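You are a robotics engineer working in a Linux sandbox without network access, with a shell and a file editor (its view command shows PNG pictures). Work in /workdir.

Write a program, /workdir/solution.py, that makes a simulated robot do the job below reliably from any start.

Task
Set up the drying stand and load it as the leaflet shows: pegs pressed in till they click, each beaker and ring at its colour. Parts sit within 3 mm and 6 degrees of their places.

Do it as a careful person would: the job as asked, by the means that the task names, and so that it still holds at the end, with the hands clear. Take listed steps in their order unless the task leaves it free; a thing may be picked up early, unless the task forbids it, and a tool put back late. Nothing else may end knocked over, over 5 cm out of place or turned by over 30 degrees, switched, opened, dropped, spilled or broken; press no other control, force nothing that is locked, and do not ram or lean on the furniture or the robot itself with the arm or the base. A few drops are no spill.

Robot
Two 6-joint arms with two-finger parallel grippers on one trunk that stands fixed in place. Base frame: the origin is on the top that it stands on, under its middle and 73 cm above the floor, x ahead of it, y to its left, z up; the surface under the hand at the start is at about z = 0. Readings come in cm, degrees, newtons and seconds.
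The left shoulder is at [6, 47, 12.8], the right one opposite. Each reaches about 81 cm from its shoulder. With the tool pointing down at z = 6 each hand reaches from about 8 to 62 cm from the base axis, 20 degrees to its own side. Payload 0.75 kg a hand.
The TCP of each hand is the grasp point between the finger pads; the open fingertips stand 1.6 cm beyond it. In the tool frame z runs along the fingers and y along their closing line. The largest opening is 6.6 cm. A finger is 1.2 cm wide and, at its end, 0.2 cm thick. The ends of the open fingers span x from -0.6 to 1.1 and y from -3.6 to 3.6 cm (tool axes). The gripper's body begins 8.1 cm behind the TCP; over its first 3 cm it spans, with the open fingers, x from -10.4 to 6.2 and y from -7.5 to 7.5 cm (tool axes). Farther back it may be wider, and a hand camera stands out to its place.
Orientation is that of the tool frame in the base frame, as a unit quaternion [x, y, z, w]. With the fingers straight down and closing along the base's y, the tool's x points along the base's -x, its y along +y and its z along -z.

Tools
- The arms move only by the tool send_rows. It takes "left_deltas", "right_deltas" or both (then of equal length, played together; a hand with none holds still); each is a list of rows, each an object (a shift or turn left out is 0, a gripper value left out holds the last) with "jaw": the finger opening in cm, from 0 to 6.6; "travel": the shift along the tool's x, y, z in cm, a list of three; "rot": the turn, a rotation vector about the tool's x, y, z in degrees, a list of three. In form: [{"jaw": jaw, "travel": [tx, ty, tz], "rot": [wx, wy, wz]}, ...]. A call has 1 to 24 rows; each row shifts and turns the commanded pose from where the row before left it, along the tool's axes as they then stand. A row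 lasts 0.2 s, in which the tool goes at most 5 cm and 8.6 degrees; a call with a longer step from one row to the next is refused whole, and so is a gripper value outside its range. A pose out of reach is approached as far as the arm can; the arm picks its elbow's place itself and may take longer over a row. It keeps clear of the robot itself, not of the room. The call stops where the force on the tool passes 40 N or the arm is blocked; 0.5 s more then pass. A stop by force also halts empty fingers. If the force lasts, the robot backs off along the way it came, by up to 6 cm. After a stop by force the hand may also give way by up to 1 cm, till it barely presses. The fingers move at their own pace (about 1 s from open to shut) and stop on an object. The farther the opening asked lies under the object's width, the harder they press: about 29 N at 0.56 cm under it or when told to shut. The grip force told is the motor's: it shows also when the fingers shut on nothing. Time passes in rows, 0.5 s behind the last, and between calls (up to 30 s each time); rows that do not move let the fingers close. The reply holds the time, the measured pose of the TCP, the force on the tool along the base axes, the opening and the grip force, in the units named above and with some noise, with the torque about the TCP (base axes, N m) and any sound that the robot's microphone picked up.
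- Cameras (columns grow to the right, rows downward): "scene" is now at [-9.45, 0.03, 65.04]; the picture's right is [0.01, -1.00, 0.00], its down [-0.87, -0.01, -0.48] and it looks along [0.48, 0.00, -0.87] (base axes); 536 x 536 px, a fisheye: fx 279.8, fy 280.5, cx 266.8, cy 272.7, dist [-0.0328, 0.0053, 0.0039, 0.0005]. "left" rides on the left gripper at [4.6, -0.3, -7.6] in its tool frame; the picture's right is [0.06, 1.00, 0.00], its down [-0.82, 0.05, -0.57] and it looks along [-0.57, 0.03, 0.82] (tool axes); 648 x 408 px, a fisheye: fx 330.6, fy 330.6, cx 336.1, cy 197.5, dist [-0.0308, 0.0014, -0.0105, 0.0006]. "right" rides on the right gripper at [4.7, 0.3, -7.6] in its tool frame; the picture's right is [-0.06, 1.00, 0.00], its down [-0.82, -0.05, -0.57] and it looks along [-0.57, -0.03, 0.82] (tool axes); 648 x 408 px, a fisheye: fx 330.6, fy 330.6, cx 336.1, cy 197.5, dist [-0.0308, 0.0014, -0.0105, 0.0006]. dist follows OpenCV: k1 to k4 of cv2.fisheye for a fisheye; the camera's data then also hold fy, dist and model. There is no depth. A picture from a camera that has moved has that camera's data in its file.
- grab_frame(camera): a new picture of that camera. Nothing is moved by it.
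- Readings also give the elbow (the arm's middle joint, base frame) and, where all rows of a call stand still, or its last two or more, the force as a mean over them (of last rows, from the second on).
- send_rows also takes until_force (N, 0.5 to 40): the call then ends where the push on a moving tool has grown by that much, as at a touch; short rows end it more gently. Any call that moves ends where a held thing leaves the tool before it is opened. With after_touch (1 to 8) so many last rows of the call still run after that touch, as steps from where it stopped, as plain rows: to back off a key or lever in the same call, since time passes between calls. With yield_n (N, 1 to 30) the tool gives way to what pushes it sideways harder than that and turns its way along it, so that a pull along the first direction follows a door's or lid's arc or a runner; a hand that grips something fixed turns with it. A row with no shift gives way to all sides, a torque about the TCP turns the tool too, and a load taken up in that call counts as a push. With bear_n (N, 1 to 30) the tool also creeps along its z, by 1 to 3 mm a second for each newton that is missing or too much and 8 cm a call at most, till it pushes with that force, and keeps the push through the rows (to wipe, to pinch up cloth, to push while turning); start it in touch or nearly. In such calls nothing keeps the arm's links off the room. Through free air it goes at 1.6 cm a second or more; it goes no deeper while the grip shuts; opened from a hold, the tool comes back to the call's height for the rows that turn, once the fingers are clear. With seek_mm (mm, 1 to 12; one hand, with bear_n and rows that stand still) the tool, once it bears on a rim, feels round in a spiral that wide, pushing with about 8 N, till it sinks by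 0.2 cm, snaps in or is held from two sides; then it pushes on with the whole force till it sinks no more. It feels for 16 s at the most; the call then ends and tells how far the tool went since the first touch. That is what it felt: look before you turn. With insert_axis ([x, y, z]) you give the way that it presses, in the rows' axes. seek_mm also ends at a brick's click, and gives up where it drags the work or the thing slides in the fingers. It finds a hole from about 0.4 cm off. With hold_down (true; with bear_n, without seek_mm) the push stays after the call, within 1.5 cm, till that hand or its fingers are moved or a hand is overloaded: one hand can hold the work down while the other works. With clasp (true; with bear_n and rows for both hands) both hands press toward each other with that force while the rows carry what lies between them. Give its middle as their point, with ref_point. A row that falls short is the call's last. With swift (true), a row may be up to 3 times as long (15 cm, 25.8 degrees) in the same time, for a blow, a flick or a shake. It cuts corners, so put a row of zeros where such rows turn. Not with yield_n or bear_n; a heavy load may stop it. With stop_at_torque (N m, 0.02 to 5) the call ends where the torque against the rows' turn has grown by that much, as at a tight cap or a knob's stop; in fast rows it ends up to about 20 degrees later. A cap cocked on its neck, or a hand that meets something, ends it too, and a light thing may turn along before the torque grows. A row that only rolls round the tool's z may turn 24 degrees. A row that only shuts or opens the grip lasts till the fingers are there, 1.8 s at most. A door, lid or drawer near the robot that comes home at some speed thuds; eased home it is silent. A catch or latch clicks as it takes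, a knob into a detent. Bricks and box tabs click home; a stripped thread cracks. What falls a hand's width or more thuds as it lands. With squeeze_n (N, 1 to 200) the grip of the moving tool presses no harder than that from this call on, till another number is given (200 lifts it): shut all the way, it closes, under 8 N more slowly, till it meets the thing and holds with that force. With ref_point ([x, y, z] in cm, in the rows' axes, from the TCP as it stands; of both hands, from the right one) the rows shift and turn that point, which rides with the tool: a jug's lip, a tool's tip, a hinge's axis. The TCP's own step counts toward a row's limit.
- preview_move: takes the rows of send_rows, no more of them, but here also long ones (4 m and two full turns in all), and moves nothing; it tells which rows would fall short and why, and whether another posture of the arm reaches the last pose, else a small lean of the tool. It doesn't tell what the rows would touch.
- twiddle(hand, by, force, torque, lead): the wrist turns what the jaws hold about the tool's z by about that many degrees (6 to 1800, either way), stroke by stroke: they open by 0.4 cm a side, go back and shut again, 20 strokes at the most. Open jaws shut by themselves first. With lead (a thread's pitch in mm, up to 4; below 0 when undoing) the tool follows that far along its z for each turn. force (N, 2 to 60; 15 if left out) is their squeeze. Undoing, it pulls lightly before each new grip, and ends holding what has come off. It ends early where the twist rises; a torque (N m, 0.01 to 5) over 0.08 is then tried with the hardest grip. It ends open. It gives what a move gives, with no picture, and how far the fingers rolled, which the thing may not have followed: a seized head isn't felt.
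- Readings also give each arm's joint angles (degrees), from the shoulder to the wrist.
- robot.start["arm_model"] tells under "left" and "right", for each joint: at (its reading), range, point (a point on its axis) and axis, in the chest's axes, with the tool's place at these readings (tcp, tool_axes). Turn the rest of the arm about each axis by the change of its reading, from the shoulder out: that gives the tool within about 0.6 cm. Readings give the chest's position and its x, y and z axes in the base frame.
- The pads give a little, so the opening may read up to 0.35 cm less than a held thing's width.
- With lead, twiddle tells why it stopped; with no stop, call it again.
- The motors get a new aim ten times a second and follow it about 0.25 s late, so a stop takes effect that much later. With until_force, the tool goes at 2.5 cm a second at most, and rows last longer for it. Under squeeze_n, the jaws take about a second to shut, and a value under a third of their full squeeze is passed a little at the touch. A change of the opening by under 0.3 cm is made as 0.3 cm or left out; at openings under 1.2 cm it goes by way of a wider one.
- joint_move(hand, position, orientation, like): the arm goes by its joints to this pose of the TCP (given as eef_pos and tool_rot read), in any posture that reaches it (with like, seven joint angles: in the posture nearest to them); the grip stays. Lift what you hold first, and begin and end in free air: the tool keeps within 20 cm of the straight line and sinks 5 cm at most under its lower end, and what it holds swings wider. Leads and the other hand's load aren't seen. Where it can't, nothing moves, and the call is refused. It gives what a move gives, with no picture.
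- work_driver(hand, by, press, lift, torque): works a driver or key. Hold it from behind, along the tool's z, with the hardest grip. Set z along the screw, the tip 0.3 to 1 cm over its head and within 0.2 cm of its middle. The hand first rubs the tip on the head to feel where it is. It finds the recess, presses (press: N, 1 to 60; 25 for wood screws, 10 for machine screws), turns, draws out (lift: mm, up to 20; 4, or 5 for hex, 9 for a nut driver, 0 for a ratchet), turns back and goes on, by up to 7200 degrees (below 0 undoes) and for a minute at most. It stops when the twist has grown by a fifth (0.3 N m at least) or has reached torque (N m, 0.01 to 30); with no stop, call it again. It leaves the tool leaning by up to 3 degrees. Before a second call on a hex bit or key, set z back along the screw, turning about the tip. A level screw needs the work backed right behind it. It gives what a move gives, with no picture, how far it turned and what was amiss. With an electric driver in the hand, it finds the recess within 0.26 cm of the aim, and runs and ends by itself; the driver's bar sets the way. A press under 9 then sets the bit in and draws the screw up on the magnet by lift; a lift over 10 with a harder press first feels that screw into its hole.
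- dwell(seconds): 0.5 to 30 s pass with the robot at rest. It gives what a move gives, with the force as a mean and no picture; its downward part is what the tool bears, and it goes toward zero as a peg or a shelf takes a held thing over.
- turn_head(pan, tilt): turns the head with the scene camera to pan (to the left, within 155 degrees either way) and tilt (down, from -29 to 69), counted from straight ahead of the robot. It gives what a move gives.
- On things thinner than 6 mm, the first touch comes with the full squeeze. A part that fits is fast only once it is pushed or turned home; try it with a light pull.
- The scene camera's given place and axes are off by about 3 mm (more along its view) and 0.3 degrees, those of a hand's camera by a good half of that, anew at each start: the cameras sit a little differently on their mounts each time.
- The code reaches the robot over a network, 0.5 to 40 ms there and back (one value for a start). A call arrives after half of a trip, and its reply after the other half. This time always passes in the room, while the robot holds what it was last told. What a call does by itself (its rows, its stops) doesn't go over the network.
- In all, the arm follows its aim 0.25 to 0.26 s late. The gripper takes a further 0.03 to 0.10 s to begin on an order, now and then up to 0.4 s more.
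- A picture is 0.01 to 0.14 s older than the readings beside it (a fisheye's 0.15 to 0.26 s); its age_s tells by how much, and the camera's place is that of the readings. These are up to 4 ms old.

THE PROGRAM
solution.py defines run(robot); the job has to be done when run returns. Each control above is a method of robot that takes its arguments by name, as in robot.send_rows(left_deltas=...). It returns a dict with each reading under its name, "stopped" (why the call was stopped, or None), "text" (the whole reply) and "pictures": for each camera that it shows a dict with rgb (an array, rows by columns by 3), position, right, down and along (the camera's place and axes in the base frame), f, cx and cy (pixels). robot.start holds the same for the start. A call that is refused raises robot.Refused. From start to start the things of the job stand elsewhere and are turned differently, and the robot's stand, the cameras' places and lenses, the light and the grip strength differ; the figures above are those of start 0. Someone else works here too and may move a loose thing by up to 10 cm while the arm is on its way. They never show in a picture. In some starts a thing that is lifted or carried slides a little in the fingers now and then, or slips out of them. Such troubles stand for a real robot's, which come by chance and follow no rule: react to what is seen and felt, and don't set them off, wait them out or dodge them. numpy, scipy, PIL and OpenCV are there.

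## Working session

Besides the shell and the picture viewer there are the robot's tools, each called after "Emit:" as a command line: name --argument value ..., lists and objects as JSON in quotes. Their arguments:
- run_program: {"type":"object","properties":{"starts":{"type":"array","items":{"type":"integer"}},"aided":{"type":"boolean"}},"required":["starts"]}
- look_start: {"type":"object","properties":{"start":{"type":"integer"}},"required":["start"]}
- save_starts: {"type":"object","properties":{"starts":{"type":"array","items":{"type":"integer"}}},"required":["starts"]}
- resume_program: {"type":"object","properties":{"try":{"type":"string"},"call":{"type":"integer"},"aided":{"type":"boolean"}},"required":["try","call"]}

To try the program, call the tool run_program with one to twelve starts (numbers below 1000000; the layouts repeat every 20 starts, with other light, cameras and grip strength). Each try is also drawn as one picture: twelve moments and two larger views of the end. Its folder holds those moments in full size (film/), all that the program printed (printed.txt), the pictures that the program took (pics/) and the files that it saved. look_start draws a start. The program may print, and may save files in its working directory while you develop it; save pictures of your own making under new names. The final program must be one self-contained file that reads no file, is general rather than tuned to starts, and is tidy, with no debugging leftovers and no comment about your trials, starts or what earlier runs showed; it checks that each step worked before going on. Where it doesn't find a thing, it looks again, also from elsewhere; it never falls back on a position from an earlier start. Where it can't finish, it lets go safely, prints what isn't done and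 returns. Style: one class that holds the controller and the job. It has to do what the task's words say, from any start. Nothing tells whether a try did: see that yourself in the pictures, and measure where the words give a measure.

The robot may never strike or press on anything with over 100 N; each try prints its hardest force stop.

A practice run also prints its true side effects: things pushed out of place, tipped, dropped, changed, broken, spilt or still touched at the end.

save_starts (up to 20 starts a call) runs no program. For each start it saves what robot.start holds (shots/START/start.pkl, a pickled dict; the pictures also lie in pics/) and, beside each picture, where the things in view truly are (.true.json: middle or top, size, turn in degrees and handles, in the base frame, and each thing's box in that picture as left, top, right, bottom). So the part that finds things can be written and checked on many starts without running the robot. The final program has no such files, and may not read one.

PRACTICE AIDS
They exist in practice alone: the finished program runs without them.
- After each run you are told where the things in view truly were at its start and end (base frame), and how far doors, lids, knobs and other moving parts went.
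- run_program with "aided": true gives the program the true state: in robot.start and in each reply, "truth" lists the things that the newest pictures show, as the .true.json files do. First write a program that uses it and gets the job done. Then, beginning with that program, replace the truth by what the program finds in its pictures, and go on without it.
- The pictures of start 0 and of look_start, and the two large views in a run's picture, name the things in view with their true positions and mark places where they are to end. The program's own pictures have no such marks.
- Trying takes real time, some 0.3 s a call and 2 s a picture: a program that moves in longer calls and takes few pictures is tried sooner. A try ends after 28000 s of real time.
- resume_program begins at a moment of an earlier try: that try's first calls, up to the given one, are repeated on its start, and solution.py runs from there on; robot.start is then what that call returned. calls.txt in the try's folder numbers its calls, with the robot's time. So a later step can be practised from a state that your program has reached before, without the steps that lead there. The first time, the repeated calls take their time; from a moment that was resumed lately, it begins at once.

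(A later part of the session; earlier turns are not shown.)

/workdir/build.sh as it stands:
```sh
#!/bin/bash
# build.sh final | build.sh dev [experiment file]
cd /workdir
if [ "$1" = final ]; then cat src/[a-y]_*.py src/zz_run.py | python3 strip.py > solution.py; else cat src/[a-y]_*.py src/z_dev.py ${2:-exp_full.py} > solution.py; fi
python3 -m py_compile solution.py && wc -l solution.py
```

Emit:
run_program --starts '[1200,1301,1402,1503,1604,1705,1806,1907,2008,2109]'

```text
start 1200: the program ran to its end; ended at 612 s after 539 calls; force stops 0; side effects: none; picture: runs/025_start1200/film.png
truly, at the start (base frame, cm): stone drying stand base middle [26.1, -1.3, 2.7], turned 148.0 degrees; pink beaker middle [37.1, 19.0, 4.6], turned -90.0 degrees; pink beaker ring middle [28.8, 26.7, 1.5], turned -90.0 degrees; yellow beaker middle [37.2, 34.2, 4.6], turned -90.0 degrees; yellow beaker ring middle [28.7, 19.5, 1.5], turned -90.0 degrees; blue beaker middle [37.2, 26.6, 4.6], turned -90.0 degrees; blue beaker ring middle [28.8, 33.9, 1.5], turned -90.0 degrees; small green brush middle [25.6, -28.2, 6.8], turned -90.0 degrees; long drying peg middle [38.6, -21.6, 4.8], turned -90.0 degrees; short drying peg middle [32.6, -21.7, 3.6], turned -90.0 degrees; long drying peg middle [38.6, -28.1, 4.8], turned -90.0 degrees; short drying peg middle [32.6, -28.2, 3.6], turned -90.0 degrees; long drying peg middle [38.6, -34.6, 4.8], turned -90.0 degrees; short drying peg middle [32.6, -34.7, 3.6], turned -90.0 degrees; white beaker tray middle [33.0, 26.6, 0.7], turned -90.0 degrees; teal peg tray middle [32.6, -28.2, 1.7], turned -90.0 degrees
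truly, at the end (base frame, cm): stone drying stand base middle [26.1, -1.3, 2.7], turned 148.0 degrees; pink beaker middle [33.0, -9.6, 5.9], turned -84.0 degrees; pink beaker ring middle [36.8, -3.6, 2.8], turned -134.0 degrees; yellow beaker middle [26.6, -5.5, 5.9], turned -120.0 degrees; yellow beaker ring middle [30.3, 0.4, 2.8], turned -113.0 degrees; blue beaker middle [20.2, -1.4, 5.9], turned -122.0 degrees; blue beaker ring middle [23.9, 4.5, 2.8], turned -132.0 degrees; small green brush middle [16.6, 4.8, 8.1], turned 106.0 degrees; short drying peg middle [24.0, 4.5, 3.7], turned -57.0 degrees; short drying peg middle [36.8, -3.6, 3.7], turned -73.0 degrees; short drying peg middle [30.4, 0.5, 3.7], turned -35.0 degrees; teal peg tray middle [32.1, -28.4, 1.7], turned -90.0 degrees; white beaker tray middle [33.0, 26.6, 0.7], turned -90.0 degrees; yellow t-shirt middle [38.3, 53.5, 1.1], its own corners (two of the hem, then the upper outer ends) [[49.3, 56.3, 1.3], [49.2, 48.7, 0.8], [41.3, 46.9, 0.9], [41.3, 59.8, 1.1]], the middle of its top edge [49.5, 54.0, 0.9], 28% lying open
Setback: the pink ring was not where it had been
The drying stand is set up and loaded.

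start 1301: the program ran to its end; ended at 579 s after 499 calls; force stops 0; side effects: none; picture: runs/025_start1301/film.png
truly, at the start (base frame, cm): stone drying stand base middle [30.5, 1.2, 2.7], turned -25.0 degrees; pink beaker middle [37.4, 20.2, 4.6], turned -90.0 degrees; pink beaker ring middle [28.9, 27.7, 1.5], turned -90.0 degrees; yellow beaker middle [37.3, 35.4, 4.6], turned -90.0 degrees; yellow beaker ring middle [28.9, 20.5, 1.5], turned -90.0 degrees; blue beaker middle [37.3, 27.8, 4.6], turned -90.0 degrees; blue beaker ring middle [28.9, 34.9, 1.5], turned -90.0 degrees; small green brush middle [25.5, -28.5, 6.8], turned -86.0 degrees; long drying peg middle [38.1, -21.1, 4.8], turned -86.0 degrees; short drying peg middle [32.1, -21.6, 3.6], turned -86.0 degrees; long drying peg middle [38.5, -27.6, 4.8], turned -86.0 degrees; short drying peg middle [32.5, -28.0, 3.6], turned -86.0 degrees; long drying peg middle [39.0, -34.1, 4.8], turned -86.0 degrees; short drying peg middle [33.0, -34.5, 3.6], turned -86.0 degrees; white beaker tray middle [33.1, 27.7, 0.7], turned -90.0 degrees; teal peg tray middle [32.5, -28.0, 1.7], turned -86.0 degrees
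truly, at the end (base frame, cm): stone drying stand base middle [25.6, 2.9, 2.7], turned -26.0 degrees; pink beaker middle [17.8, 10.3, 5.9], turned -113.0 degrees; pink beaker ring middle [14.7, 3.9, 2.8], turned -20.0 degrees; yellow beaker middle [24.6, 6.9, 5.9], turned -125.0 degrees; yellow beaker ring middle [21.7, 0.6, 2.8], turned -3.0 degrees; blue beaker middle [31.4, 3.7, 5.9], turned -114.0 degrees; blue beaker ring middle [28.5, -2.7, 2.8], turned -145.0 degrees; small green brush middle [35.8, -1.9, 8.1], turned 69.0 degrees; short drying peg middle [21.6, 0.6, 3.7], turned -70.0 degrees; short drying peg middle [28.5, -2.7, 3.7], turned -65.0 degrees; short drying peg middle [14.8, 3.9, 3.7], turned -31.0 degrees; white beaker tray middle [33.1, 27.7, 0.7], turned -90.0 degrees; teal peg tray middle [32.0, -28.3, 1.7], turned -86.0 degrees; yellow t-shirt middle [38.3, 53.5, 1.1], its own corners (two of the hem, then the upper outer ends) [[49.3, 56.3, 1.3], [49.2, 48.7, 0.8], [41.3, 46.9, 0.9], [41.3, 59.8, 1.1]], the middle of its top edge [49.5, 54.0, 0.9], 28% lying open
The drying stand is set up and loaded.

start 1402: the program ran to its end; ended at 792 s after 662 calls; force stops 0; side effects: none; picture: runs/025_start1402/film.png
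truly, at the start (base frame, cm): stone drying stand base middle [35.6, 0.2, 2.7], turned 85.0 degrees; pink beaker middle [37.2, 21.9, 4.6], turned -90.0 degrees; pink beaker ring middle [28.8, 29.5, 1.5], turned -90.0 degrees; yellow beaker middle [37.2, 37.1, 4.6], turned -90.0 degrees; yellow beaker ring middle [28.8, 22.3, 1.5], turned -90.0 degrees; blue beaker middle [37.2, 29.5, 4.6], turned -90.0 degrees; blue beaker ring middle [28.8, 36.7, 1.5], turned -90.0 degrees; small green brush middle [24.6, -27.2, 6.8], turned -92.0 degrees; long drying peg middle [37.8, -21.2, 4.8], turned -92.0 degrees; short drying peg middle [31.8, -21.0, 3.6], turned -92.0 degrees; long drying peg middle [37.6, -27.7, 4.8], turned -92.0 degrees; short drying peg middle [31.6, -27.5, 3.6], turned -92.0 degrees; long drying peg middle [37.3, -34.2, 4.8], turned -92.0 degrees; short drying peg middle [31.3, -34.0, 3.6], turned -92.0 degrees; white beaker tray middle [33.0, 29.5, 0.7], turned -90.0 degrees; teal peg tray middle [31.6, -27.5, 1.7], turned -92.0 degrees
truly, at the end (base frame, cm): stone drying stand base middle [35.6, 0.2, 2.7], turned 85.0 degrees; pink beaker middle [31.5, -9.8, 5.9], turned -75.0 degrees; pink beaker ring middle [38.6, -10.3, 2.8], turned -88.0 degrees; yellow beaker middle [32.3, -2.2, 5.9], turned -113.0 degrees; yellow beaker ring middle [39.1, -2.8, 2.8], turned -55.0 degrees; blue beaker middle [32.9, 5.3, 5.9], turned -125.0 degrees; blue beaker ring middle [39.8, 5.0, 2.8], turned -66.0 degrees; small green brush middle [36.5, 11.4, 8.1], turned 43.0 degrees; short drying peg middle [39.2, -2.7, 3.7], turned -83.0 degrees; short drying peg middle [39.8, 4.8, 3.7], turned -71.0 degrees; white beaker tray middle [33.0, 29.5, 0.7], turned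 -90.0 degrees; teal peg tray middle [31.1, -28.0, 1.7], turned -92.0 degrees; yellow t-shirt middle [38.3, 53.5, 1.1], its own corners (two of the hem, then the upper outer ends) [[49.3, 56.3, 1.3], [49.2, 48.7, 0.8], [41.3, 46.9, 0.9], [41.3, 59.8, 1.1]], the middle of its top edge [49.5, 54.0, 0.9], 28% lying open
Setback: the fingers missed the pink ring
Setback: the pink ring was not where it had been
Setback: the yellow ring was not where it had been
The drying stand is set up and loaded.

start 1503: the program ran to its end; ended at 610 s after 541 calls; force stops 0; side effects: none; picture: runs/025_start1503/film.png
truly, at the start (base frame, cm): stone drying stand base middle [28.9, 2.8, 2.7], turned 164.0 degrees; pink beaker middle [37.2, 22.5, 4.6], turned -94.0 degrees; pink beaker ring middle [29.3, 30.6, 1.5], turned -94.0 degrees; yellow beaker middle [38.1, 37.7, 4.6], turned -94.0 degrees; yellow beaker ring middle [28.8, 23.5, 1.5], turned -94.0 degrees; blue beaker middle [37.7, 30.1, 4.6], turned -94.0 degrees; blue beaker ring middle [29.7, 37.8, 1.5], turned -94.0 degrees; small green brush middle [26.4, -28.3, 6.8], turned -81.0 degrees; long drying peg middle [38.3, -19.9, 4.8], turned -81.0 degrees; short drying peg middle [32.3, -20.8, 3.6], turned -81.0 degrees; long drying peg middle [39.2, -26.4, 4.8], turned -81.0 degrees; short drying peg middle [33.3, -27.3, 3.6], turned -81.0 degrees; long drying peg middle [40.2, -32.8, 4.8], turned -81.0 degrees; short drying peg middle [34.3, -33.7, 3.6], turned -81.0 degrees; teal peg tray middle [33.3, -27.3, 1.7], turned -81.0 degrees; white beaker tray middle [33.5, 30.4, 0.7], turned -94.0 degrees
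truly, at the end (base frame, cm): stone drying stand base middle [28.9, 2.8, 2.7], turned 164.0 degrees; pink beaker middle [38.0, -3.1, 5.9], turned -100.0 degrees; pink beaker ring middle [39.8, 3.7, 2.8], turned -120.0 degrees; yellow beaker middle [30.5, -0.9, 5.9], turned -131.0 degrees; yellow beaker ring middle [32.5, 5.7, 2.8], turned -99.0 degrees; blue beaker middle [23.3, 1.1, 5.9], turned -110.0 degrees; blue beaker ring middle [25.2, 7.9, 2.8], turned -110.0 degrees; small green brush middle [18.1, 5.9, 8.1], turned 163.0 degrees; short drying peg middle [25.2, 7.9, 3.7], turned -88.0 degrees; short drying peg middle [39.8, 3.7, 3.7], turned 167.0 degrees; short drying peg middle [32.5, 5.8, 3.7], turned -23.0 degrees; white beaker tray middle [33.5, 30.4, 0.7], turned -94.0 degrees; teal peg tray middle [32.5, -27.6, 1.7], turned -82.0 degrees; yellow t-shirt middle [38.3, 53.5, 1.1], its own corners (two of the hem, then the upper outer ends) [[49.3, 56.3, 1.3], [49.2, 48.7, 0.8], [41.3, 46.9, 0.9], [41.3, 59.8, 1.1]], the middle of its top edge [49.5, 54.0, 0.9], 28% lying open
The drying stand is set up and loaded.

start 1604: the program ran to its end; ended at 571 s after 519 calls; force stops 0; side effects: none; picture: runs/025_start1604/film.png
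truly, at the start (base frame, cm): stone drying stand base middle [31.3, -0.7, 2.7], turned -149.0 degrees; pink beaker middle [37.9, 19.7, 4.6], turned -88.0 degrees; pink beaker ring middle [29.2, 27.1, 1.5], turned -88.0 degrees; yellow beaker middle [37.4, 34.9, 4.6], turned -88.0 degrees; yellow beaker ring middle [29.5, 19.9, 1.5], turned -88.0 degrees; blue beaker middle [37.6, 27.3, 4.6], turned -88.0 degrees; blue beaker ring middle [29.0, 34.3, 1.5], turned -88.0 degrees; small green brush middle [25.5, -27.7, 6.8], turned -94.0 degrees; long drying peg middle [38.9, -22.1, 4.8], turned -94.0 degrees; short drying peg middle [32.9, -21.7, 3.6], turned -94.0 degrees; long drying peg middle [38.5, -28.6, 4.8], turned -94.0 degrees; short drying peg middle [32.5, -28.2, 3.6], turned -94.0 degrees; long drying peg middle [38.1, -35.0, 4.8], turned -94.0 degrees; short drying peg middle [32.1, -34.7, 3.6], turned -94.0 degrees; white beaker tray middle [33.4, 27.2, 0.7], turned -88.0 degrees; teal peg tray middle [32.5, -28.2, 1.7], turned -94.0 degrees
truly, at the end (base frame, cm): stone drying stand base middle [31.3, -0.7, 2.7], turned -149.0 degrees; pink beaker middle [41.7, 1.8, 5.9], turned -137.0 degrees; pink beaker ring middle [38.1, 7.7, 2.8], turned -87.0 degrees; yellow beaker middle [35.2, -2.1, 5.9], turned -159.0 degrees; yellow beaker ring middle [31.6, 3.9, 2.8], turned -58.0 degrees; blue beaker middle [28.6, -6.0, 5.9], turned -98.0 degrees; blue beaker ring middle [25.0, 0.0, 2.8], turned -98.0 degrees; small green brush middle [21.6, -6.5, 8.1], turned -40.0 degrees; short drying peg middle [31.5, 3.9, 3.7], turned -113.0 degrees; short drying peg middle [25.0, 0.0, 3.7], turned -70.0 degrees; short drying peg middle [38.1, 7.8, 3.7],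 turned -85.0 degrees; teal peg tray middle [32.0, -28.7, 1.7], turned -93.0 degrees; white beaker tray middle [33.4, 27.2, 0.7], turned -88.0 degrees; yellow t-shirt middle [38.3, 53.5, 1.1], its own corners (two of the hem, then the upper outer ends) [[49.3, 56.3, 1.3], [49.2, 48.7, 0.8], [41.3, 46.9, 0.9], [41.3, 59.8, 1.1]], the middle of its top edge [49.5, 54.0, 0.9], 28% lying open
The drying stand is set up and loaded.

start 1705: the program ran to its end; ended at 605 s after 550 calls; force stops 0; side effects: none; picture: runs/025_start1705/film.png
truly, at the start (base frame, cm): stone drying stand base middle [34.8, -4.5, 2.7], turned -174.0 degrees; pink beaker middle [37.7, 21.1, 4.6], turned -88.0 degrees; pink beaker ring middle [29.0, 28.4, 1.5], turned -88.0 degrees; yellow beaker middle [37.1, 36.3, 4.6], turned -88.0 degrees; yellow beaker ring middle [29.3, 21.2, 1.5], turned -88.0 degrees; blue beaker middle [37.4, 28.7, 4.6], turned -88.0 degrees; blue beaker ring middle [28.8, 35.6, 1.5], turned -88.0 degrees; small green brush middle [25.8, -27.5, 6.8], turned -97.0 degrees; long drying peg middle [39.4, -22.5, 4.8], turned -97.0 degrees; short drying peg middle [33.5, -21.8, 3.6], turned -97.0 degrees; long drying peg middle [38.7, -29.0, 4.8], turned -97.0 degrees; short drying peg middle [32.7, -28.3, 3.6], turned -97.0 degrees; long drying peg middle [37.9, -35.4, 4.8], turned -97.0 degrees; short drying peg middle [32.0, -34.7, 3.6], turned -97.0 degrees; teal peg tray middle [32.7, -28.3, 1.7], turned -97.0 degrees; white beaker tray middle [33.2, 28.6, 0.7], turned -88.0 degrees
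truly, at the end (base frame, cm): stone drying stand base middle [34.8, -4.5, 2.7], turned -174.0 degrees; pink beaker middle [45.4, -6.5, 5.9], turned 8.0 degrees; pink beaker ring middle [44.5, 0.5, 2.8], turned -91.0 degrees; yellow beaker middle [37.8, -7.4, 5.9], turned -102.0 degrees; yellow beaker ring middle [36.9, -0.3, 2.8], turned -80.0 degrees; blue beaker middle [30.4, -8.2, 5.9], turned -101.0 degrees; blue beaker ring middle [29.4, -1.1, 2.8], turned -121.0 degrees; small green brush middle [23.6, -5.7, 8.1], turned 145.0 degrees; short drying peg middle [37.0, -0.4, 3.7], turned -109.0 degrees; short drying peg middle [29.4, -1.3, 3.7], turned -77.0 degrees; short drying peg middle [44.5, 0.5, 3.7], turned -71.0 degrees; teal peg tray middle [32.2, -28.6, 1.7], turned -97.0 degrees; white beaker tray middle [33.2, 28.6, 0.7], turned -88.0 degrees; yellow t-shirt middle [38.3, 53.5, 1.1], its own corners (two of the hem, then the upper outer ends) [[49.3, 56.3, 1.3], [49.2, 48.7, 0.8], [41.3, 46.9, 0.9], [41.3, 59.8, 1.1]], the middle of its top edge [49.5, 54.0, 0.9], 28% lying open
The drying stand is set up and loaded.

start 1806: the program ran to its end; ended at 671 s after 563 calls; force stops 0; side effects: none; picture: runs/025_start1806/film.png
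truly, at the start (base frame, cm): stone drying stand base middle [29.8, -1.0, 2.7], turned 35.0 degrees; pink beaker middle [38.6, 20.4, 4.6], turned -89.0 degrees; pink beaker ring middle [30.1, 27.8, 1.5], turned -89.0 degrees; yellow beaker middle [38.4, 35.6, 4.6], turned -89.0 degrees; yellow beaker ring middle [30.2, 20.6, 1.5], turned -89.0 degrees; blue beaker middle [38.5, 28.0, 4.6], turned -89.0 degrees; blue beaker ring middle [30.0, 35.0, 1.5], turned -89.0 degrees; small green brush middle [27.0, -28.5, 6.8], turned -90.0 degrees; long drying peg middle [40.0, -22.0, 4.8], turned -90.0 degrees; short drying peg middle [34.0, -22.0, 3.6], turned -90.0 degrees; long drying peg middle [40.0, -28.5, 4.8], turned -90.0 degrees; short drying peg middle [34.0, -28.5, 3.6], turned -90.0 degrees; long drying peg middle [40.0, -35.0, 4.8], turned -90.0 degrees; short drying peg middle [34.0, -35.0, 3.6], turned -90.0 degrees; white beaker tray middle [34.3, 27.9, 0.7], turned -89.0 degrees; teal peg tray middle [34.0, -28.5, 1.7], turned -90.0 degrees
truly, at the end (base frame, cm): stone drying stand base middle [29.8, -1.0, 2.7], turned 35.0 degrees; pink beaker middle [19.6, -4.1, 5.9], turned -115.0 degrees; pink beaker ring middle [23.5, -9.9, 2.8], turned -121.0 degrees; yellow beaker middle [25.8, 0.4, 5.9], turned -155.0 degrees; yellow beaker ring middle [29.7, -5.5, 2.8], turned -101.0 degrees; blue beaker middle [31.9, 4.7, 5.9], turned -75.0 degrees; blue beaker ring middle [36.0, -1.3, 2.8], turned -126.0 degrees; small green brush middle [39.0, 5.4, 8.1], turned 170.0 degrees; short drying peg middle [36.0, -1.3, 3.7], turned -72.0 degrees; short drying peg middle [23.5, -9.9, 3.7], turned -68.0 degrees; short drying peg middle [29.8, -5.6, 3.7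], turned -40.0 degrees; teal peg tray middle [33.5, -28.7, 1.7], turned -90.0 degrees; white beaker tray middle [34.3, 27.9, 0.7], turned -89.0 degrees; yellow t-shirt middle [38.3, 53.5, 1.1], its own corners (two of the hem, then the upper outer ends) [[49.3, 56.3, 1.3], [49.2, 48.7, 0.8], [41.3, 46.9, 0.9], [41.3, 59.8, 1.1]], the middle of its top edge [49.5, 54.0, 0.9], 28% lying open
Setback: the short peg did not go into its place
Setback: stopped in row 8 (left hand): the held thing left the tool; the commanded pose is now the measured one
The drying stand is set up and loaded.

start 1907: the program ran to its end; ended at 633 s after 571 calls; force stops 0; side effects: none; picture: runs/025_start1907/film.png
truly, at the start (base frame, cm): stone drying stand base middle [30.1, -1.4, 2.7], turned 143.0 degrees; pink beaker middle [39.1, 20.4, 4.6], turned -90.0 degrees; pink beaker ring middle [30.7, 28.0, 1.5], turned -90.0 degrees; yellow beaker middle [39.1, 35.6, 4.6], turned -90.0 degrees; yellow beaker ring middle [30.7, 20.8, 1.5], turned -90.0 degrees; blue beaker middle [39.1, 28.0, 4.6], turned -90.0 degrees; blue beaker ring middle [30.7, 35.2, 1.5], turned -90.0 degrees; small green brush middle [27.0, -28.5, 6.8], turned -90.0 degrees; long drying peg middle [40.0, -22.0, 4.8], turned -90.0 degrees; short drying peg middle [34.0, -22.0, 3.6], turned -90.0 degrees; long drying peg middle [40.0, -28.5, 4.8], turned -90.0 degrees; short drying peg middle [34.0, -28.5, 3.6], turned -90.0 degrees; long drying peg middle [40.0, -35.0, 4.8], turned -90.0 degrees; short drying peg middle [34.0, -35.0, 3.6], turned -90.0 degrees; white beaker tray middle [34.9, 28.0, 0.7], turned -90.0 degrees; teal peg tray middle [34.0, -28.5, 1.7], turned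 -90.0 degrees
truly, at the end (base frame, cm): stone drying stand base middle [30.1, -1.4, 2.7], turned 143.0 degrees; pink beaker middle [36.3, -10.1, 5.9], turned 123.0 degrees; pink beaker ring middle [40.7, -4.6, 2.8], turned -126.0 degrees; yellow beaker middle [30.2, -5.6, 5.9], turned -116.0 degrees; yellow beaker ring middle [34.4, 0.0, 2.8], turned -117.0 degrees; blue beaker middle [24.2, -1.1, 5.9], turned -140.0 degrees; blue beaker ring middle [28.3, 4.5, 2.8], turned -137.0 degrees; small green brush middle [21.0, 5.4, 8.1], turned -6.0 degrees; short drying peg middle [28.3, 4.6, 3.7], turned -42.0 degrees; short drying peg middle [40.5, -4.4, 3.7], turned -66.0 degrees; short drying peg middle [34.4, 0.1, 3.7], turned -41.0 degrees; teal peg tray middle [33.3, -29.0, 1.7], turned -90.0 degrees; white beaker tray middle [34.9, 28.0, 0.7], turned -90.0 degrees; yellow t-shirt middle [38.3, 53.5, 1.1], its own corners (two of the hem, then the upper outer ends) [[49.3, 56.3, 1.3], [49.2, 48.7, 0.8], [41.3, 46.9, 0.9], [41.2, 59.8, 1.1]], the middle of its top edge [49.5, 54.0, 0.9], 28% lying open
Setback: the short peg did not go into its place
Setback: the short peg did not go into its place
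The drying stand is set up and loaded.

start 2008: the program ran to its end; ended at 600 s after 542 calls; force stops 0; side effects: none; picture: runs/025_start2008/film.png
truly, at the start (base frame, cm): stone drying stand base middle [31.3, 4.6, 2.7], turned 165.0 degrees; pink beaker middle [37.3, 21.7, 4.6], turned -90.0 degrees; pink beaker ring middle [28.8, 29.2, 1.5], turned -90.0 degrees; yellow beaker middle [37.2, 36.9, 4.6], turned -90.0 degrees; yellow beaker ring middle [28.9, 22.0, 1.5], turned -90.0 degrees; blue beaker middle [37.2, 29.3, 4.6], turned -90.0 degrees; blue beaker ring middle [28.8, 36.4, 1.5], turned -90.0 degrees; small green brush middle [25.4, -27.2, 6.8], turned -96.0 degrees; long drying peg middle [39.0, -22.2, 4.8], turned -96.0 degrees; short drying peg middle [33.0, -21.5, 3.6], turned -96.0 degrees; long drying peg middle [38.3, -28.6, 4.8], turned -96.0 degrees; short drying peg middle [32.3, -28.0, 3.6], turned -96.0 degrees; long drying peg middle [37.5, -35.1, 4.8], turned -96.0 degrees; short drying peg middle [31.6, -34.4, 3.6], turned -96.0 degrees; teal peg tray middle [32.3, -28.0, 1.7], turned -96.0 degrees; white beaker tray middle [33.0, 29.3, 0.7], turned -90.0 degrees
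truly, at the end (base frame, cm): stone drying stand base middle [31.3, 4.6, 2.7], turned 165.0 degrees; pink beaker middle [40.4, -1.1, 5.9], turned -85.0 degrees; pink beaker ring middle [42.1, 5.7, 2.8], turned -114.0 degrees; yellow beaker middle [33.0, 1.0, 5.9], turned -123.0 degrees; yellow beaker ring middle [34.8, 7.6, 2.8], turned -94.0 degrees; blue beaker middle [25.6, 2.8, 5.9], turned -174.0 degrees; blue beaker ring middle [27.4, 9.7, 2.8], turned -133.0 degrees; small green brush middle [20.4, 7.5, 8.1], turned 136.0 degrees; short drying peg middle [34.8, 7.6, 3.7], turned 138.0 degrees; short drying peg middle [42.2, 5.7, 3.7], turned 132.0 degrees; short drying peg middle [27.5, 9.6, 3.7], turned -61.0 degrees; teal peg tray middle [31.5, -28.2, 1.7], turned -97.0 degrees; white beaker tray middle [33.0, 29.3, 0.7], turned -90.0 degrees; yellow t-shirt middle [38.3, 53.5, 1.1], its own corners (two of the hem, then the upper outer ends) [[49.3, 56.3, 1.3], [49.2, 48.7, 0.8], [41.3, 46.9, 0.9], [41.3, 59.8, 1.1]], the middle of its top edge [49.5, 54.0, 0.9], 28% lying open
Setback: the fingers met something beside the short peg
Setback: the blue beaker has shifted
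The drying stand is set up and loaded.

start 2109: the program ran to its end; ended at 691 s after 595 calls; force stops 0; side effects: none; picture: runs/025_start2109/film.png
truly, at the start (base frame, cm): stone drying stand base middle [31.3, -3.4, 2.7], turned -14.0 degrees; pink beaker middle [37.0, 20.5, 4.6], turned -96.0 degrees; pink beaker ring middle [29.5, 28.9, 1.5], turned -96.0 degrees; yellow beaker middle [38.7, 35.6, 4.6], turned -96.0 degrees; yellow beaker ring middle [28.7, 21.8, 1.5], turned -96.0 degrees; blue beaker middle [37.8, 28.0, 4.6], turned -96.0 degrees; blue beaker ring middle [30.3, 36.1, 1.5], turned -96.0 degrees; small green brush middle [26.5, -28.3, 6.8], turned -88.0 degrees; long drying peg middle [39.2, -21.4, 4.8], turned -88.0 degrees; short drying peg middle [33.2, -21.6, 3.6], turned -88.0 degrees; long drying peg middle [39.4, -27.9, 4.8], turned -88.0 degrees; short drying peg middle [33.4, -28.1, 3.6], turned -88.0 degrees; long drying peg middle [39.7, -34.4, 4.8], turned -88.0 degrees; short drying peg middle [33.7, -34.6, 3.6], turned -88.0 degrees; white beaker tray middle [33.7, 28.5, 0.7], turned -96.0 degrees; teal peg tray middle [33.4, -28.1, 1.7], turned -88.0 degrees
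truly, at the end (base frame, cm): stone drying stand base middle [31.3, -3.4, 2.7], turned -14.0 degrees; pink beaker middle [22.2, 1.9, 5.9], turned -120.0 degrees; pink beaker ring middle [20.5, -4.8, 2.8], turned -170.0 degrees; yellow beaker middle [29.5, 0.3, 5.9], turned -129.0 degrees; yellow beaker ring middle [27.9, -6.5, 2.8], turned -139.0 degrees; blue beaker middle [36.8, -1.5, 5.9], turned -89.0 degrees; blue beaker ring middle [35.2, -8.4, 2.8], turned -159.0 degrees; small green brush middle [42.3, -6.0, 8.1], turned 58.0 degrees; short drying peg middle [20.5, -4.7, 3.7], turned -67.0 degrees; short drying peg middle [35.3, -8.3, 3.7], turned -85.0 degrees; short drying peg middle [27.9, -6.5, 3.7], turned -46.0 degrees; white beaker tray middle [33.7, 28.5, 0.7], turned -96.0 degrees; teal peg tray middle [32.6, -28.5, 1.7], turned -89.0 degrees; yellow t-shirt middle [38.3, 53.5, 1.1], its own corners (two of the hem, then the upper outer ends) [[49.3, 56.3, 1.3], [49.2, 48.7, 0.8], [41.3, 46.9, 0.9], [41.3, 59.8, 1.1]], the middle of its top edge [49.5, 54.0, 0.9], 28% lying open
The drying stand is set up and loaded.
```

```bash
cd /workdir && cat > measure.py <<'E'
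"""rows: start | stand x y yaw | pink beaker, ring, yellow beaker, ring, blue beaker, ring | brush | short pegs"""
import sys,numpy as np
COL=(-10.2,-2.6,5.0)
for line in open(sys.argv[1]):
    v=line.replace('|',' ').split(); a=np.array(v[1:],float); P=a[3:].reshape(-1,2)@[1,1j]; pegs=P[7:]
    g=np.linspace(-1,1,21); dx,dy,dw=[m.ravel() for m in np.meshgrid(g*.05,g*.05,g*.5)]
    o=a[0]+dx+1j*(a[1]+dy); r=np.exp(1j*np.radians(a[2]+dw)); holes=np.array(COL)-3.8j
    loc=(pegs[None]-o[:,None])/r[:,None]; e=np.abs(loc[...,None]-holes).min(-1); w=np.exp(-(e**2).sum(1)/2/.035**2)
    L=((P[None]-o[:,None])/r[:,None]*w[:,None]).sum(0)/w.sum()
    goal=np.array([x+y for x in COL for y in(3.2j,-3.8j)]+[11.3]); d=np.abs(L[:7]-goal)*10
    print(v[0],'beakers',d[0:6:2].round(1),'rings',d[1:6:2].round(1),'brush',d[6].round(1),'pegs',(np.abs(L[7:,None]-holes).min(1)*10).round(1),'WORST',d.max().round(1))
E
cat > m025.txt <<'E'
1200 26.1 -1.3 148 | 33.0 -9.6 36.8 -3.6 26.6 -5.5 30.3 0.4 20.2 -1.4 23.9 4.5 | 16.6 4.8 | 24.0 4.5 36.8 -3.6 30.4 0.5
1301 25.6 2.9 -26 | 17.8 10.3 14.7 3.9 24.6 6.9 21.7 0.6 31.4 3.7 28.5 -2.7 | 35.8 -1.9 | 21.6 0.6 28.5 -2.7 14.8 3.9
1402 35.6 0.2 85 | 31.5 -9.8 38.6 -10.3 32.3 -2.2 39.1 -2.8 32.9 5.3 39.8 5.0 | 36.5 11.4 | 39.2 -2.7 39.8 4.8
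1503 28.9 2.8 164 | 38.0 -3.1 39.8 3.7 30.5 -0.9 32.5 5.7 23.3 1.1 25.2 7.9 | 18.1 5.9 | 25.2 7.9 39.8 3.7 32.5 5.8
1604 31.3 -0.7 -149 | 41.7 1.8 38.1 7.7 35.2 -2.1 31.6 3.9 28.6 -6.0 25.0 0.0 | 21.6 -6.5 | 31.5 3.9 25.0 0.0 38.1 7.8
1705 34.8 -4.5 -174 | 45.4 -6.5 44.5 0.5 37.8 -7.4 36.9 -0.3 30.4 -8.2 29.4 -1.1 | 23.6 -5.7 | 37.0 -0.4 29.4 -1.3 44.5 0.5
1806 29.8 -1.0 35 | 19.6 -4.1 23.5 -9.9 25.8 0.4 29.7 -5.5 31.9 4.7 36.0 -1.3 | 39.0 5.4 | 36.0 -1.3 23.5 -9.9 29.8 -5.6
1907 30.1 -1.4 143 | 36.3 -10.1 40.7 -4.6 30.2 -5.6 34.4 0.0 24.2 -1.1 28.3 4.5 | 21.0 5.4 | 28.3 4.6 40.5 -4.4 34.4 0.1
2008 31.3 4.6 165 | 40.4 -1.1 42.1 5.7 33.0 1.0 34.8 7.6 25.6 2.8 27.4 9.7 | 20.4 7.5 | 34.8 7.6 42.2 5.7 27.5 9.6
2109 31.3 -3.4 -14 | 22.2 1.9 20.5 -4.8 29.5 0.3 27.9 -6.5 36.8 -1.5 35.2 -8.4 | 42.3 -6.0 | 20.5 -4.7 35.3 -8.3 27.9 -6.5
E
python3 measure.py m025.txt; ls runs/025_start1402/film; python3 - <<'E'
import glob,os,cv2,numpy as np
ims=[]
for r in sorted(glob.glob('/workdir/runs/025*')):
    f=max(glob.glob(r+'/pics/*.png'),key=lambda f:int(os.path.basename(f).split('_')[0]))
    im=cv2.imread(f)[:300,110:560].copy(); cv2.putText(im,r[-4:],(5,290),0,.8,(0,255,255),2); ims.append(im)
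ims+=[ims[0]*0]*2
cv2.imwrite('/workdir/v/end025.png',np.vstack([np.hstack(ims[i:i+4]) for i in(0,4,8)]))
E
```

```text
1200 beakers [1.1 0.7 0.4] rings [0.2 1.1 0.7] brush 0.8 pegs [0.7 0.2 0.3] WORST 1.1
1301 beakers [1.  0.7 1.5] rings [0.8 0.7 0.2] brush 1.1 pegs [0.3 0.2 0.2] WORST 1.5
1402 beakers [1.1 1.2 1.5] rings [0.6 1.  1.6] brush 0.8 pegs [0.4 0.5] WORST 1.6
1503 beakers [1.5 0.8 0.7] rings [0.2 0.8 0.4] brush 0.6 pegs [0.4 0.2 0.3] WORST 1.5
1604 beakers [0.4 0.6 0.2] rings [1.  0.5 0.2] brush 0.3 pegs [0.5 0.2 0.3] WORST 1.0
1705 beakers [1.  0.6 2. ] rings [0.6 1.2 1.6] brush 0.5 pegs [0.3 0.4 0.6] WORST 2.0
1806 beakers [0.7 2.4 2.8] rings [0.3 1.3 0.4] brush 0.7 pegs [0.4 0.3 0.2] WORST 2.8
1907 beakers [0.7 0.9 1.3] rings [2.5 1.  1.3] brush 0.7 pegs [0.3 0.4 0.2] WORST 2.5
2008 beakers [0.3 1.4 0.8] rings [0.7 0.4 1.4] brush 0.3 pegs [0.4 0.4 0.3] WORST 1.4
2109 beakers [2.1 0.5 1.4] rings [1.  0.1 1.3] brush 1.0 pegs [0.1 0.2 0.1] WORST 2.1
00_0s.png
01_37s.png
02_65s.png
03_101s.png
04_140s.png
05_198s.png
06_246s.png
07_340s.png
08_466s.png
09_582s.png
10_682s.png
11_792s.png
```

View /workdir/v/end025.png

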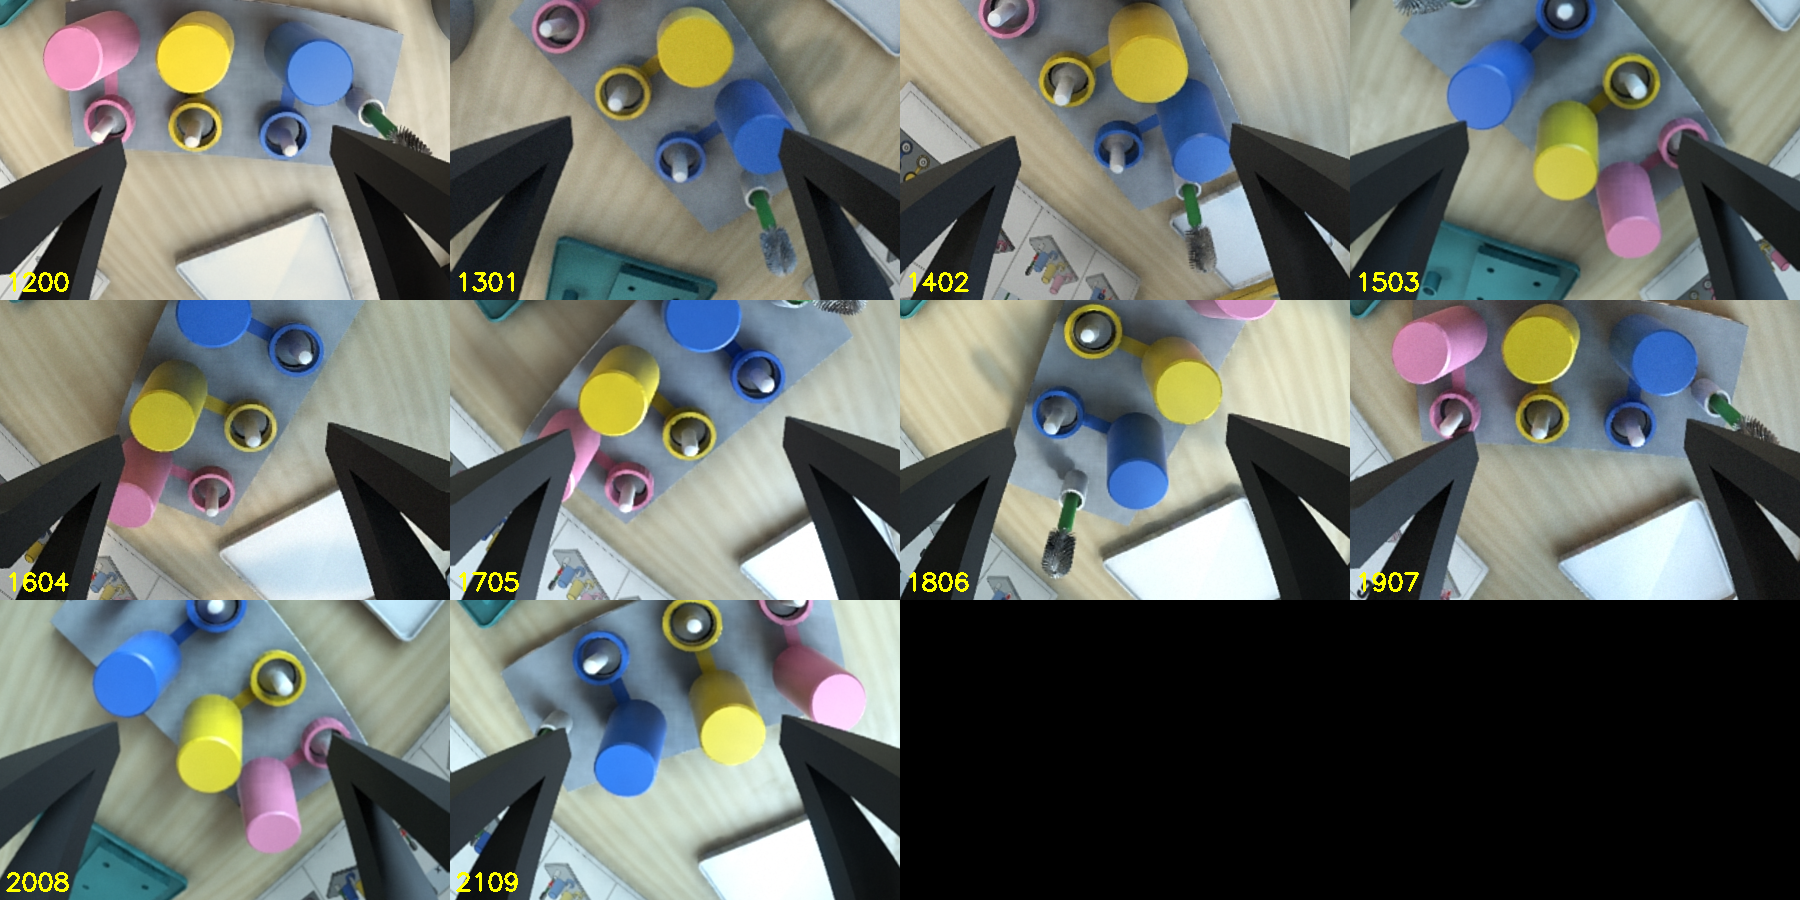

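```bash
cd /workdir && ./build.sh dev && cat score.py
```

```text
1506 solution.py
"""score.py RUN... [-v]: true end state against the true stand, its frame refined on the pegs (aided runs)"""
from dv import *
def places(name):
    if 'peg' in name: return [(c+' '+name,complex(x,S.LONG_ROW if 'long' in name else S.SHORT_ROW)) for c,x in S.COLUMNS.items()]
    if 'brush' in name: return [(name,complex(*S.CUP))]
    return [(name,complex(S.COLUMNS[name.split()[0]],S.SHORT_ROW if 'ring' in name else S.LONG_ROW))]
def history(run):
    """(call, key, offset in mm, truth) whenever seen"""
    stand=None; pegs={}; frames=[]; rows=[]
    for n,name,kw,d in loadlog(run):
        if not d.get('pictures'): continue
        tr=d.get('truth') or []
        for t in tr:
            if 'base' in t['name'] and (stand is None or t['centre']!=stand['centre'] or t['yaw']!=stand['yaw']): stand=t; pegs={}; frames.append((stand,pegs))
        if stand is None: continue
        for t in tr:
            if not any(w in t['name'] for w in ('peg','beaker','brush')) or 'tray' in t['name']: continue
            z=complex(*t['centre'][:2]); loc=(z-complex(*stand['centre'][:2]))*np.exp(-1j*np.radians(stand['yaw']))
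            for key,p in places(t['name']):
                if 'peg' in key:
                    if abs(loc-p)>1: continue
                    if t['foot_top_z'][0]<1.01: pegs[key]=(p,z)
                rows.append((n,key,p,z,t,len(frames)-1))
    fit=[]
    for st,pg in frames:
        A=np.array([0]+[a for a,b in pg.values()]); B=np.array([complex(*st['centre'][:2])]+[b for a,b in pg.values()])
        r=np.sum((B-B.mean())*np.conj(A-A.mean()))+40*np.exp(1j*np.radians(st['yaw'])); fit.append((r/abs(r),A.mean(),B.mean()))
    return [(n,key,((z-fit[i][2])/fit[i][0]+fit[i][1]-p)*10,t) for n,key,p,z,t,i in rows]
if __name__=='__main__':
    for r in [a for a in sys.argv[1:] if a!='-v']:
        for run in sorted(glob.glob('runs/'+r+'*')):
            F={key:(m,t) for n,key,m,t in history(run)}; foot=lambda k:.9 if 'peg' in k else 2.0
            bad=[(k,'%.1f %.1f'%(m.real,m.imag),t['foot_top_z'],t['tilt']) for k,(m,t) in F.items() if abs(m)>2 or abs(t['foot_top_z'][0]-foot(k))>.11 or t['tilt']>2]
            print(run[5:],len(F),'beakers',np.array([abs(m) for k,(m,t) in F.items() if k.endswith('beaker')]).round(1),'rings',np.array([abs(m) for k,(m,t) in F.items() if k.endswith('ring')]).round(1),bad)
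```

Emit:
run_program --starts '[1806,1907]' --aided true

```text
start 1806: the program ran to its end; ended at 596 s after 510 calls; force stops 0; side effects: none; picture: runs/026_start1806/film.png
truly, at the start (base frame, cm): stone drying stand base middle [29.8, -1.0, 2.7], turned 35.0 degrees; pink beaker middle [38.6, 20.4, 4.6], turned -89.0 degrees; pink beaker ring middle [30.1, 27.8, 1.5], turned -89.0 degrees; yellow beaker middle [38.4, 35.6, 4.6], turned -89.0 degrees; yellow beaker ring middle [30.2, 20.6, 1.5], turned -89.0 degrees; blue beaker middle [38.5, 28.0, 4.6], turned -89.0 degrees; blue beaker ring middle [30.0, 35.0, 1.5], turned -89.0 degrees; small green brush middle [27.0, -28.5, 6.8], turned -90.0 degrees; long drying peg middle [40.0, -22.0, 4.8], turned -90.0 degrees; short drying peg middle [34.0, -22.0, 3.6], turned -90.0 degrees; long drying peg middle [40.0, -28.5, 4.8], turned -90.0 degrees; short drying peg middle [34.0, -28.5, 3.6], turned -90.0 degrees; long drying peg middle [40.0, -35.0, 4.8], turned -90.0 degrees; short drying peg middle [34.0, -35.0, 3.6], turned -90.0 degrees; white beaker tray middle [34.3, 27.9, 0.7], turned -89.0 degrees; teal peg tray middle [34.0, -28.5, 1.7], turned -90.0 degrees
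truly, at the end (base frame, cm): stone drying stand base middle [29.8, -1.0, 2.7], turned 35.0 degrees; pink beaker middle [19.6, -4.3, 5.9], turned -114.0 degrees; pink beaker ring middle [23.6, -9.8, 2.8], turned -124.0 degrees; yellow beaker middle [25.8, 0.2, 5.9], turned -155.0 degrees; yellow beaker ring middle [29.7, -5.5, 2.8], turned -95.0 degrees; blue beaker middle [32.1, 4.5, 5.9], turned -145.0 degrees; blue beaker ring middle [36.1, -1.4, 2.8], turned -95.0 degrees; small green brush middle [39.0, 5.5, 8.1], turned -175.0 degrees; short drying peg middle [36.0, -1.2, 3.7], turned -72.0 degrees; short drying peg middle [29.8, -5.6, 3.7], turned -69.0 degrees; short drying peg middle [23.6, -9.9, 3.7], turned -38.0 degrees; teal peg tray middle [33.4, -28.8, 1.7], turned -90.0 degrees; white beaker tray middle [34.3, 27.9, 0.7], turned -89.0 degrees; yellow t-shirt middle [38.3, 53.5, 1.1], its own corners (two of the hem, then the upper outer ends) [[49.3, 56.3, 1.3], [49.2, 48.7, 0.8], [41.3, 46.9, 0.9], [41.3, 59.8, 1.1]], the middle of its top edge [49.5, 54.0, 0.9], 28% lying open
The drying stand is set up and loaded.
The try took 625 s, cpu 42 s

start 1907: the program ran to its end; ended at 619 s after 550 calls; force stops 0; side effects: none; picture: runs/026_start1907/film.png
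truly, at the start (base frame, cm): stone drying stand base middle [30.1, -1.4, 2.7], turned 143.0 degrees; pink beaker middle [39.1, 20.4, 4.6], turned -90.0 degrees; pink beaker ring middle [30.7, 28.0, 1.5], turned -90.0 degrees; yellow beaker middle [39.1, 35.6, 4.6], turned -90.0 degrees; yellow beaker ring middle [30.7, 20.8, 1.5], turned -90.0 degrees; blue beaker middle [39.1, 28.0, 4.6], turned -90.0 degrees; blue beaker ring middle [30.7, 35.2, 1.5], turned -90.0 degrees; small green brush middle [27.0, -28.5, 6.8], turned -90.0 degrees; long drying peg middle [40.0, -22.0, 4.8], turned -90.0 degrees; short drying peg middle [34.0, -22.0, 3.6], turned -90.0 degrees; long drying peg middle [40.0, -28.5, 4.8], turned -90.0 degrees; short drying peg middle [34.0, -28.5, 3.6], turned -90.0 degrees; long drying peg middle [40.0, -35.0, 4.8], turned -90.0 degrees; short drying peg middle [34.0, -35.0, 3.6], turned -90.0 degrees; white beaker tray middle [34.9, 28.0, 0.7], turned -90.0 degrees; teal peg tray middle [34.0, -28.5, 1.7], turned -90.0 degrees
truly, at the end (base frame, cm): stone drying stand base middle [30.1, -1.4, 2.7], turned 143.0 degrees; pink beaker middle [36.4, -10.1, 5.9], turned 123.0 degrees; pink beaker ring middle [40.5, -4.5, 2.8], turned -125.0 degrees; yellow beaker middle [30.2, -5.4, 5.9], turned -116.0 degrees; yellow beaker ring middle [34.4, 0.1, 2.8], turned -116.0 degrees; blue beaker middle [24.1, -1.0, 5.9], turned -137.0 degrees; blue beaker ring middle [28.2, 4.6, 2.8], turned -137.0 degrees; small green brush middle [21.0, 5.4, 8.1], turned 34.0 degrees; short drying peg middle [34.4, 0.1, 3.7], turned -69.0 degrees; short drying peg middle [40.5, -4.4, 3.7], turned -78.0 degrees; short drying peg middle [28.3, 4.6, 3.7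], turned -24.0 degrees; teal peg tray middle [33.3, -29.0, 1.7], turned -90.0 degrees; white beaker tray middle [34.9, 28.0, 0.7], turned -90.0 degrees; yellow t-shirt middle [38.3, 53.5, 1.1], its own corners (two of the hem, then the upper outer ends) [[49.3, 56.3, 1.3], [49.2, 48.7, 0.8], [41.3, 46.9, 0.9], [41.2, 59.8, 1.1]], the middle of its top edge [49.5, 54.0, 0.9], 28% lying open
The drying stand is set up and loaded.
The try took 624 s, cpu 36 s
```

```bash
cd /workdir && cp final_a.py solution.py && md5sum solution.py final_a.py && wc solution.py && python3 -c "import ast,sys; ast.parse(open('solution.py').read()); print('ok')" && grep -n "open(\|truth\|dbg\|pickle\|imwrite" solution.py | head; cat measure.py; cat m025.txt | head -3
```

```text
1f2d3862b53f326c0e5e548e09b40747  solution.py
1f2d3862b53f326c0e5e548e09b40747  final_a.py
 1402  8947 73222 solution.py
ok
"""rows: start | stand x y yaw | pink beaker, ring, yellow beaker, ring, blue beaker, ring | brush | short pegs"""
import sys,numpy as np
COL=(-10.2,-2.6,5.0)
for line in open(sys.argv[1]):
    v=line.replace('|',' ').split(); a=np.array(v[1:],float); P=a[3:].reshape(-1,2)@[1,1j]; pegs=P[7:]
    g=np.linspace(-1,1,21); dx,dy,dw=[m.ravel() for m in np.meshgrid(g*.05,g*.05,g*.5)]
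    o=a[0]+dx+1j*(a[1]+dy); r=np.exp(1j*np.radians(a[2]+dw)); holes=np.array(COL)-3.8j
    loc=(pegs[None]-o[:,None])/r[:,None]; e=np.abs(loc[...,None]-holes).min(-1); w=np.exp(-(e**2).sum(1)/2/.035**2)
    L=((P[None]-o[:,None])/r[:,None]*w[:,None]).sum(0)/w.sum()
    goal=np.array([x+y for x in COL for y in(3.2j,-3.8j)]+[11.3]); d=np.abs(L[:7]-goal)*10
    print(v[0],'beakers',d[0:6:2].round(1),'rings',d[1:6:2].round(1),'brush',d[6].round(1),'pegs',(np.abs(L[7:,None]-holes).min(1)*10).round(1),'WORST',d.max().round(1))
1200 26.1 -1.3 148 | 33.0 -9.6 36.8 -3.6 26.6 -5.5 30.3 0.4 20.2 -1.4 23.9 4.5 | 16.6 4.8 | 24.0 4.5 36.8 -3.6 30.4 0.5
1301 25.6 2.9 -26 | 17.8 10.3 14.7 3.9 24.6 6.9 21.7 0.6 31.4 3.7 28.5 -2.7 | 35.8 -1.9 | 21.6 0.6 28.5 -2.7 14.8 3.9
1402 35.6 0.2 85 | 31.5 -9.8 38.6 -10.3 32.3 -2.2 39.1 -2.8 32.9 5.3 39.8 5.0 | 36.5 11.4 | 39.2 -2.7 39.8 4.8
```

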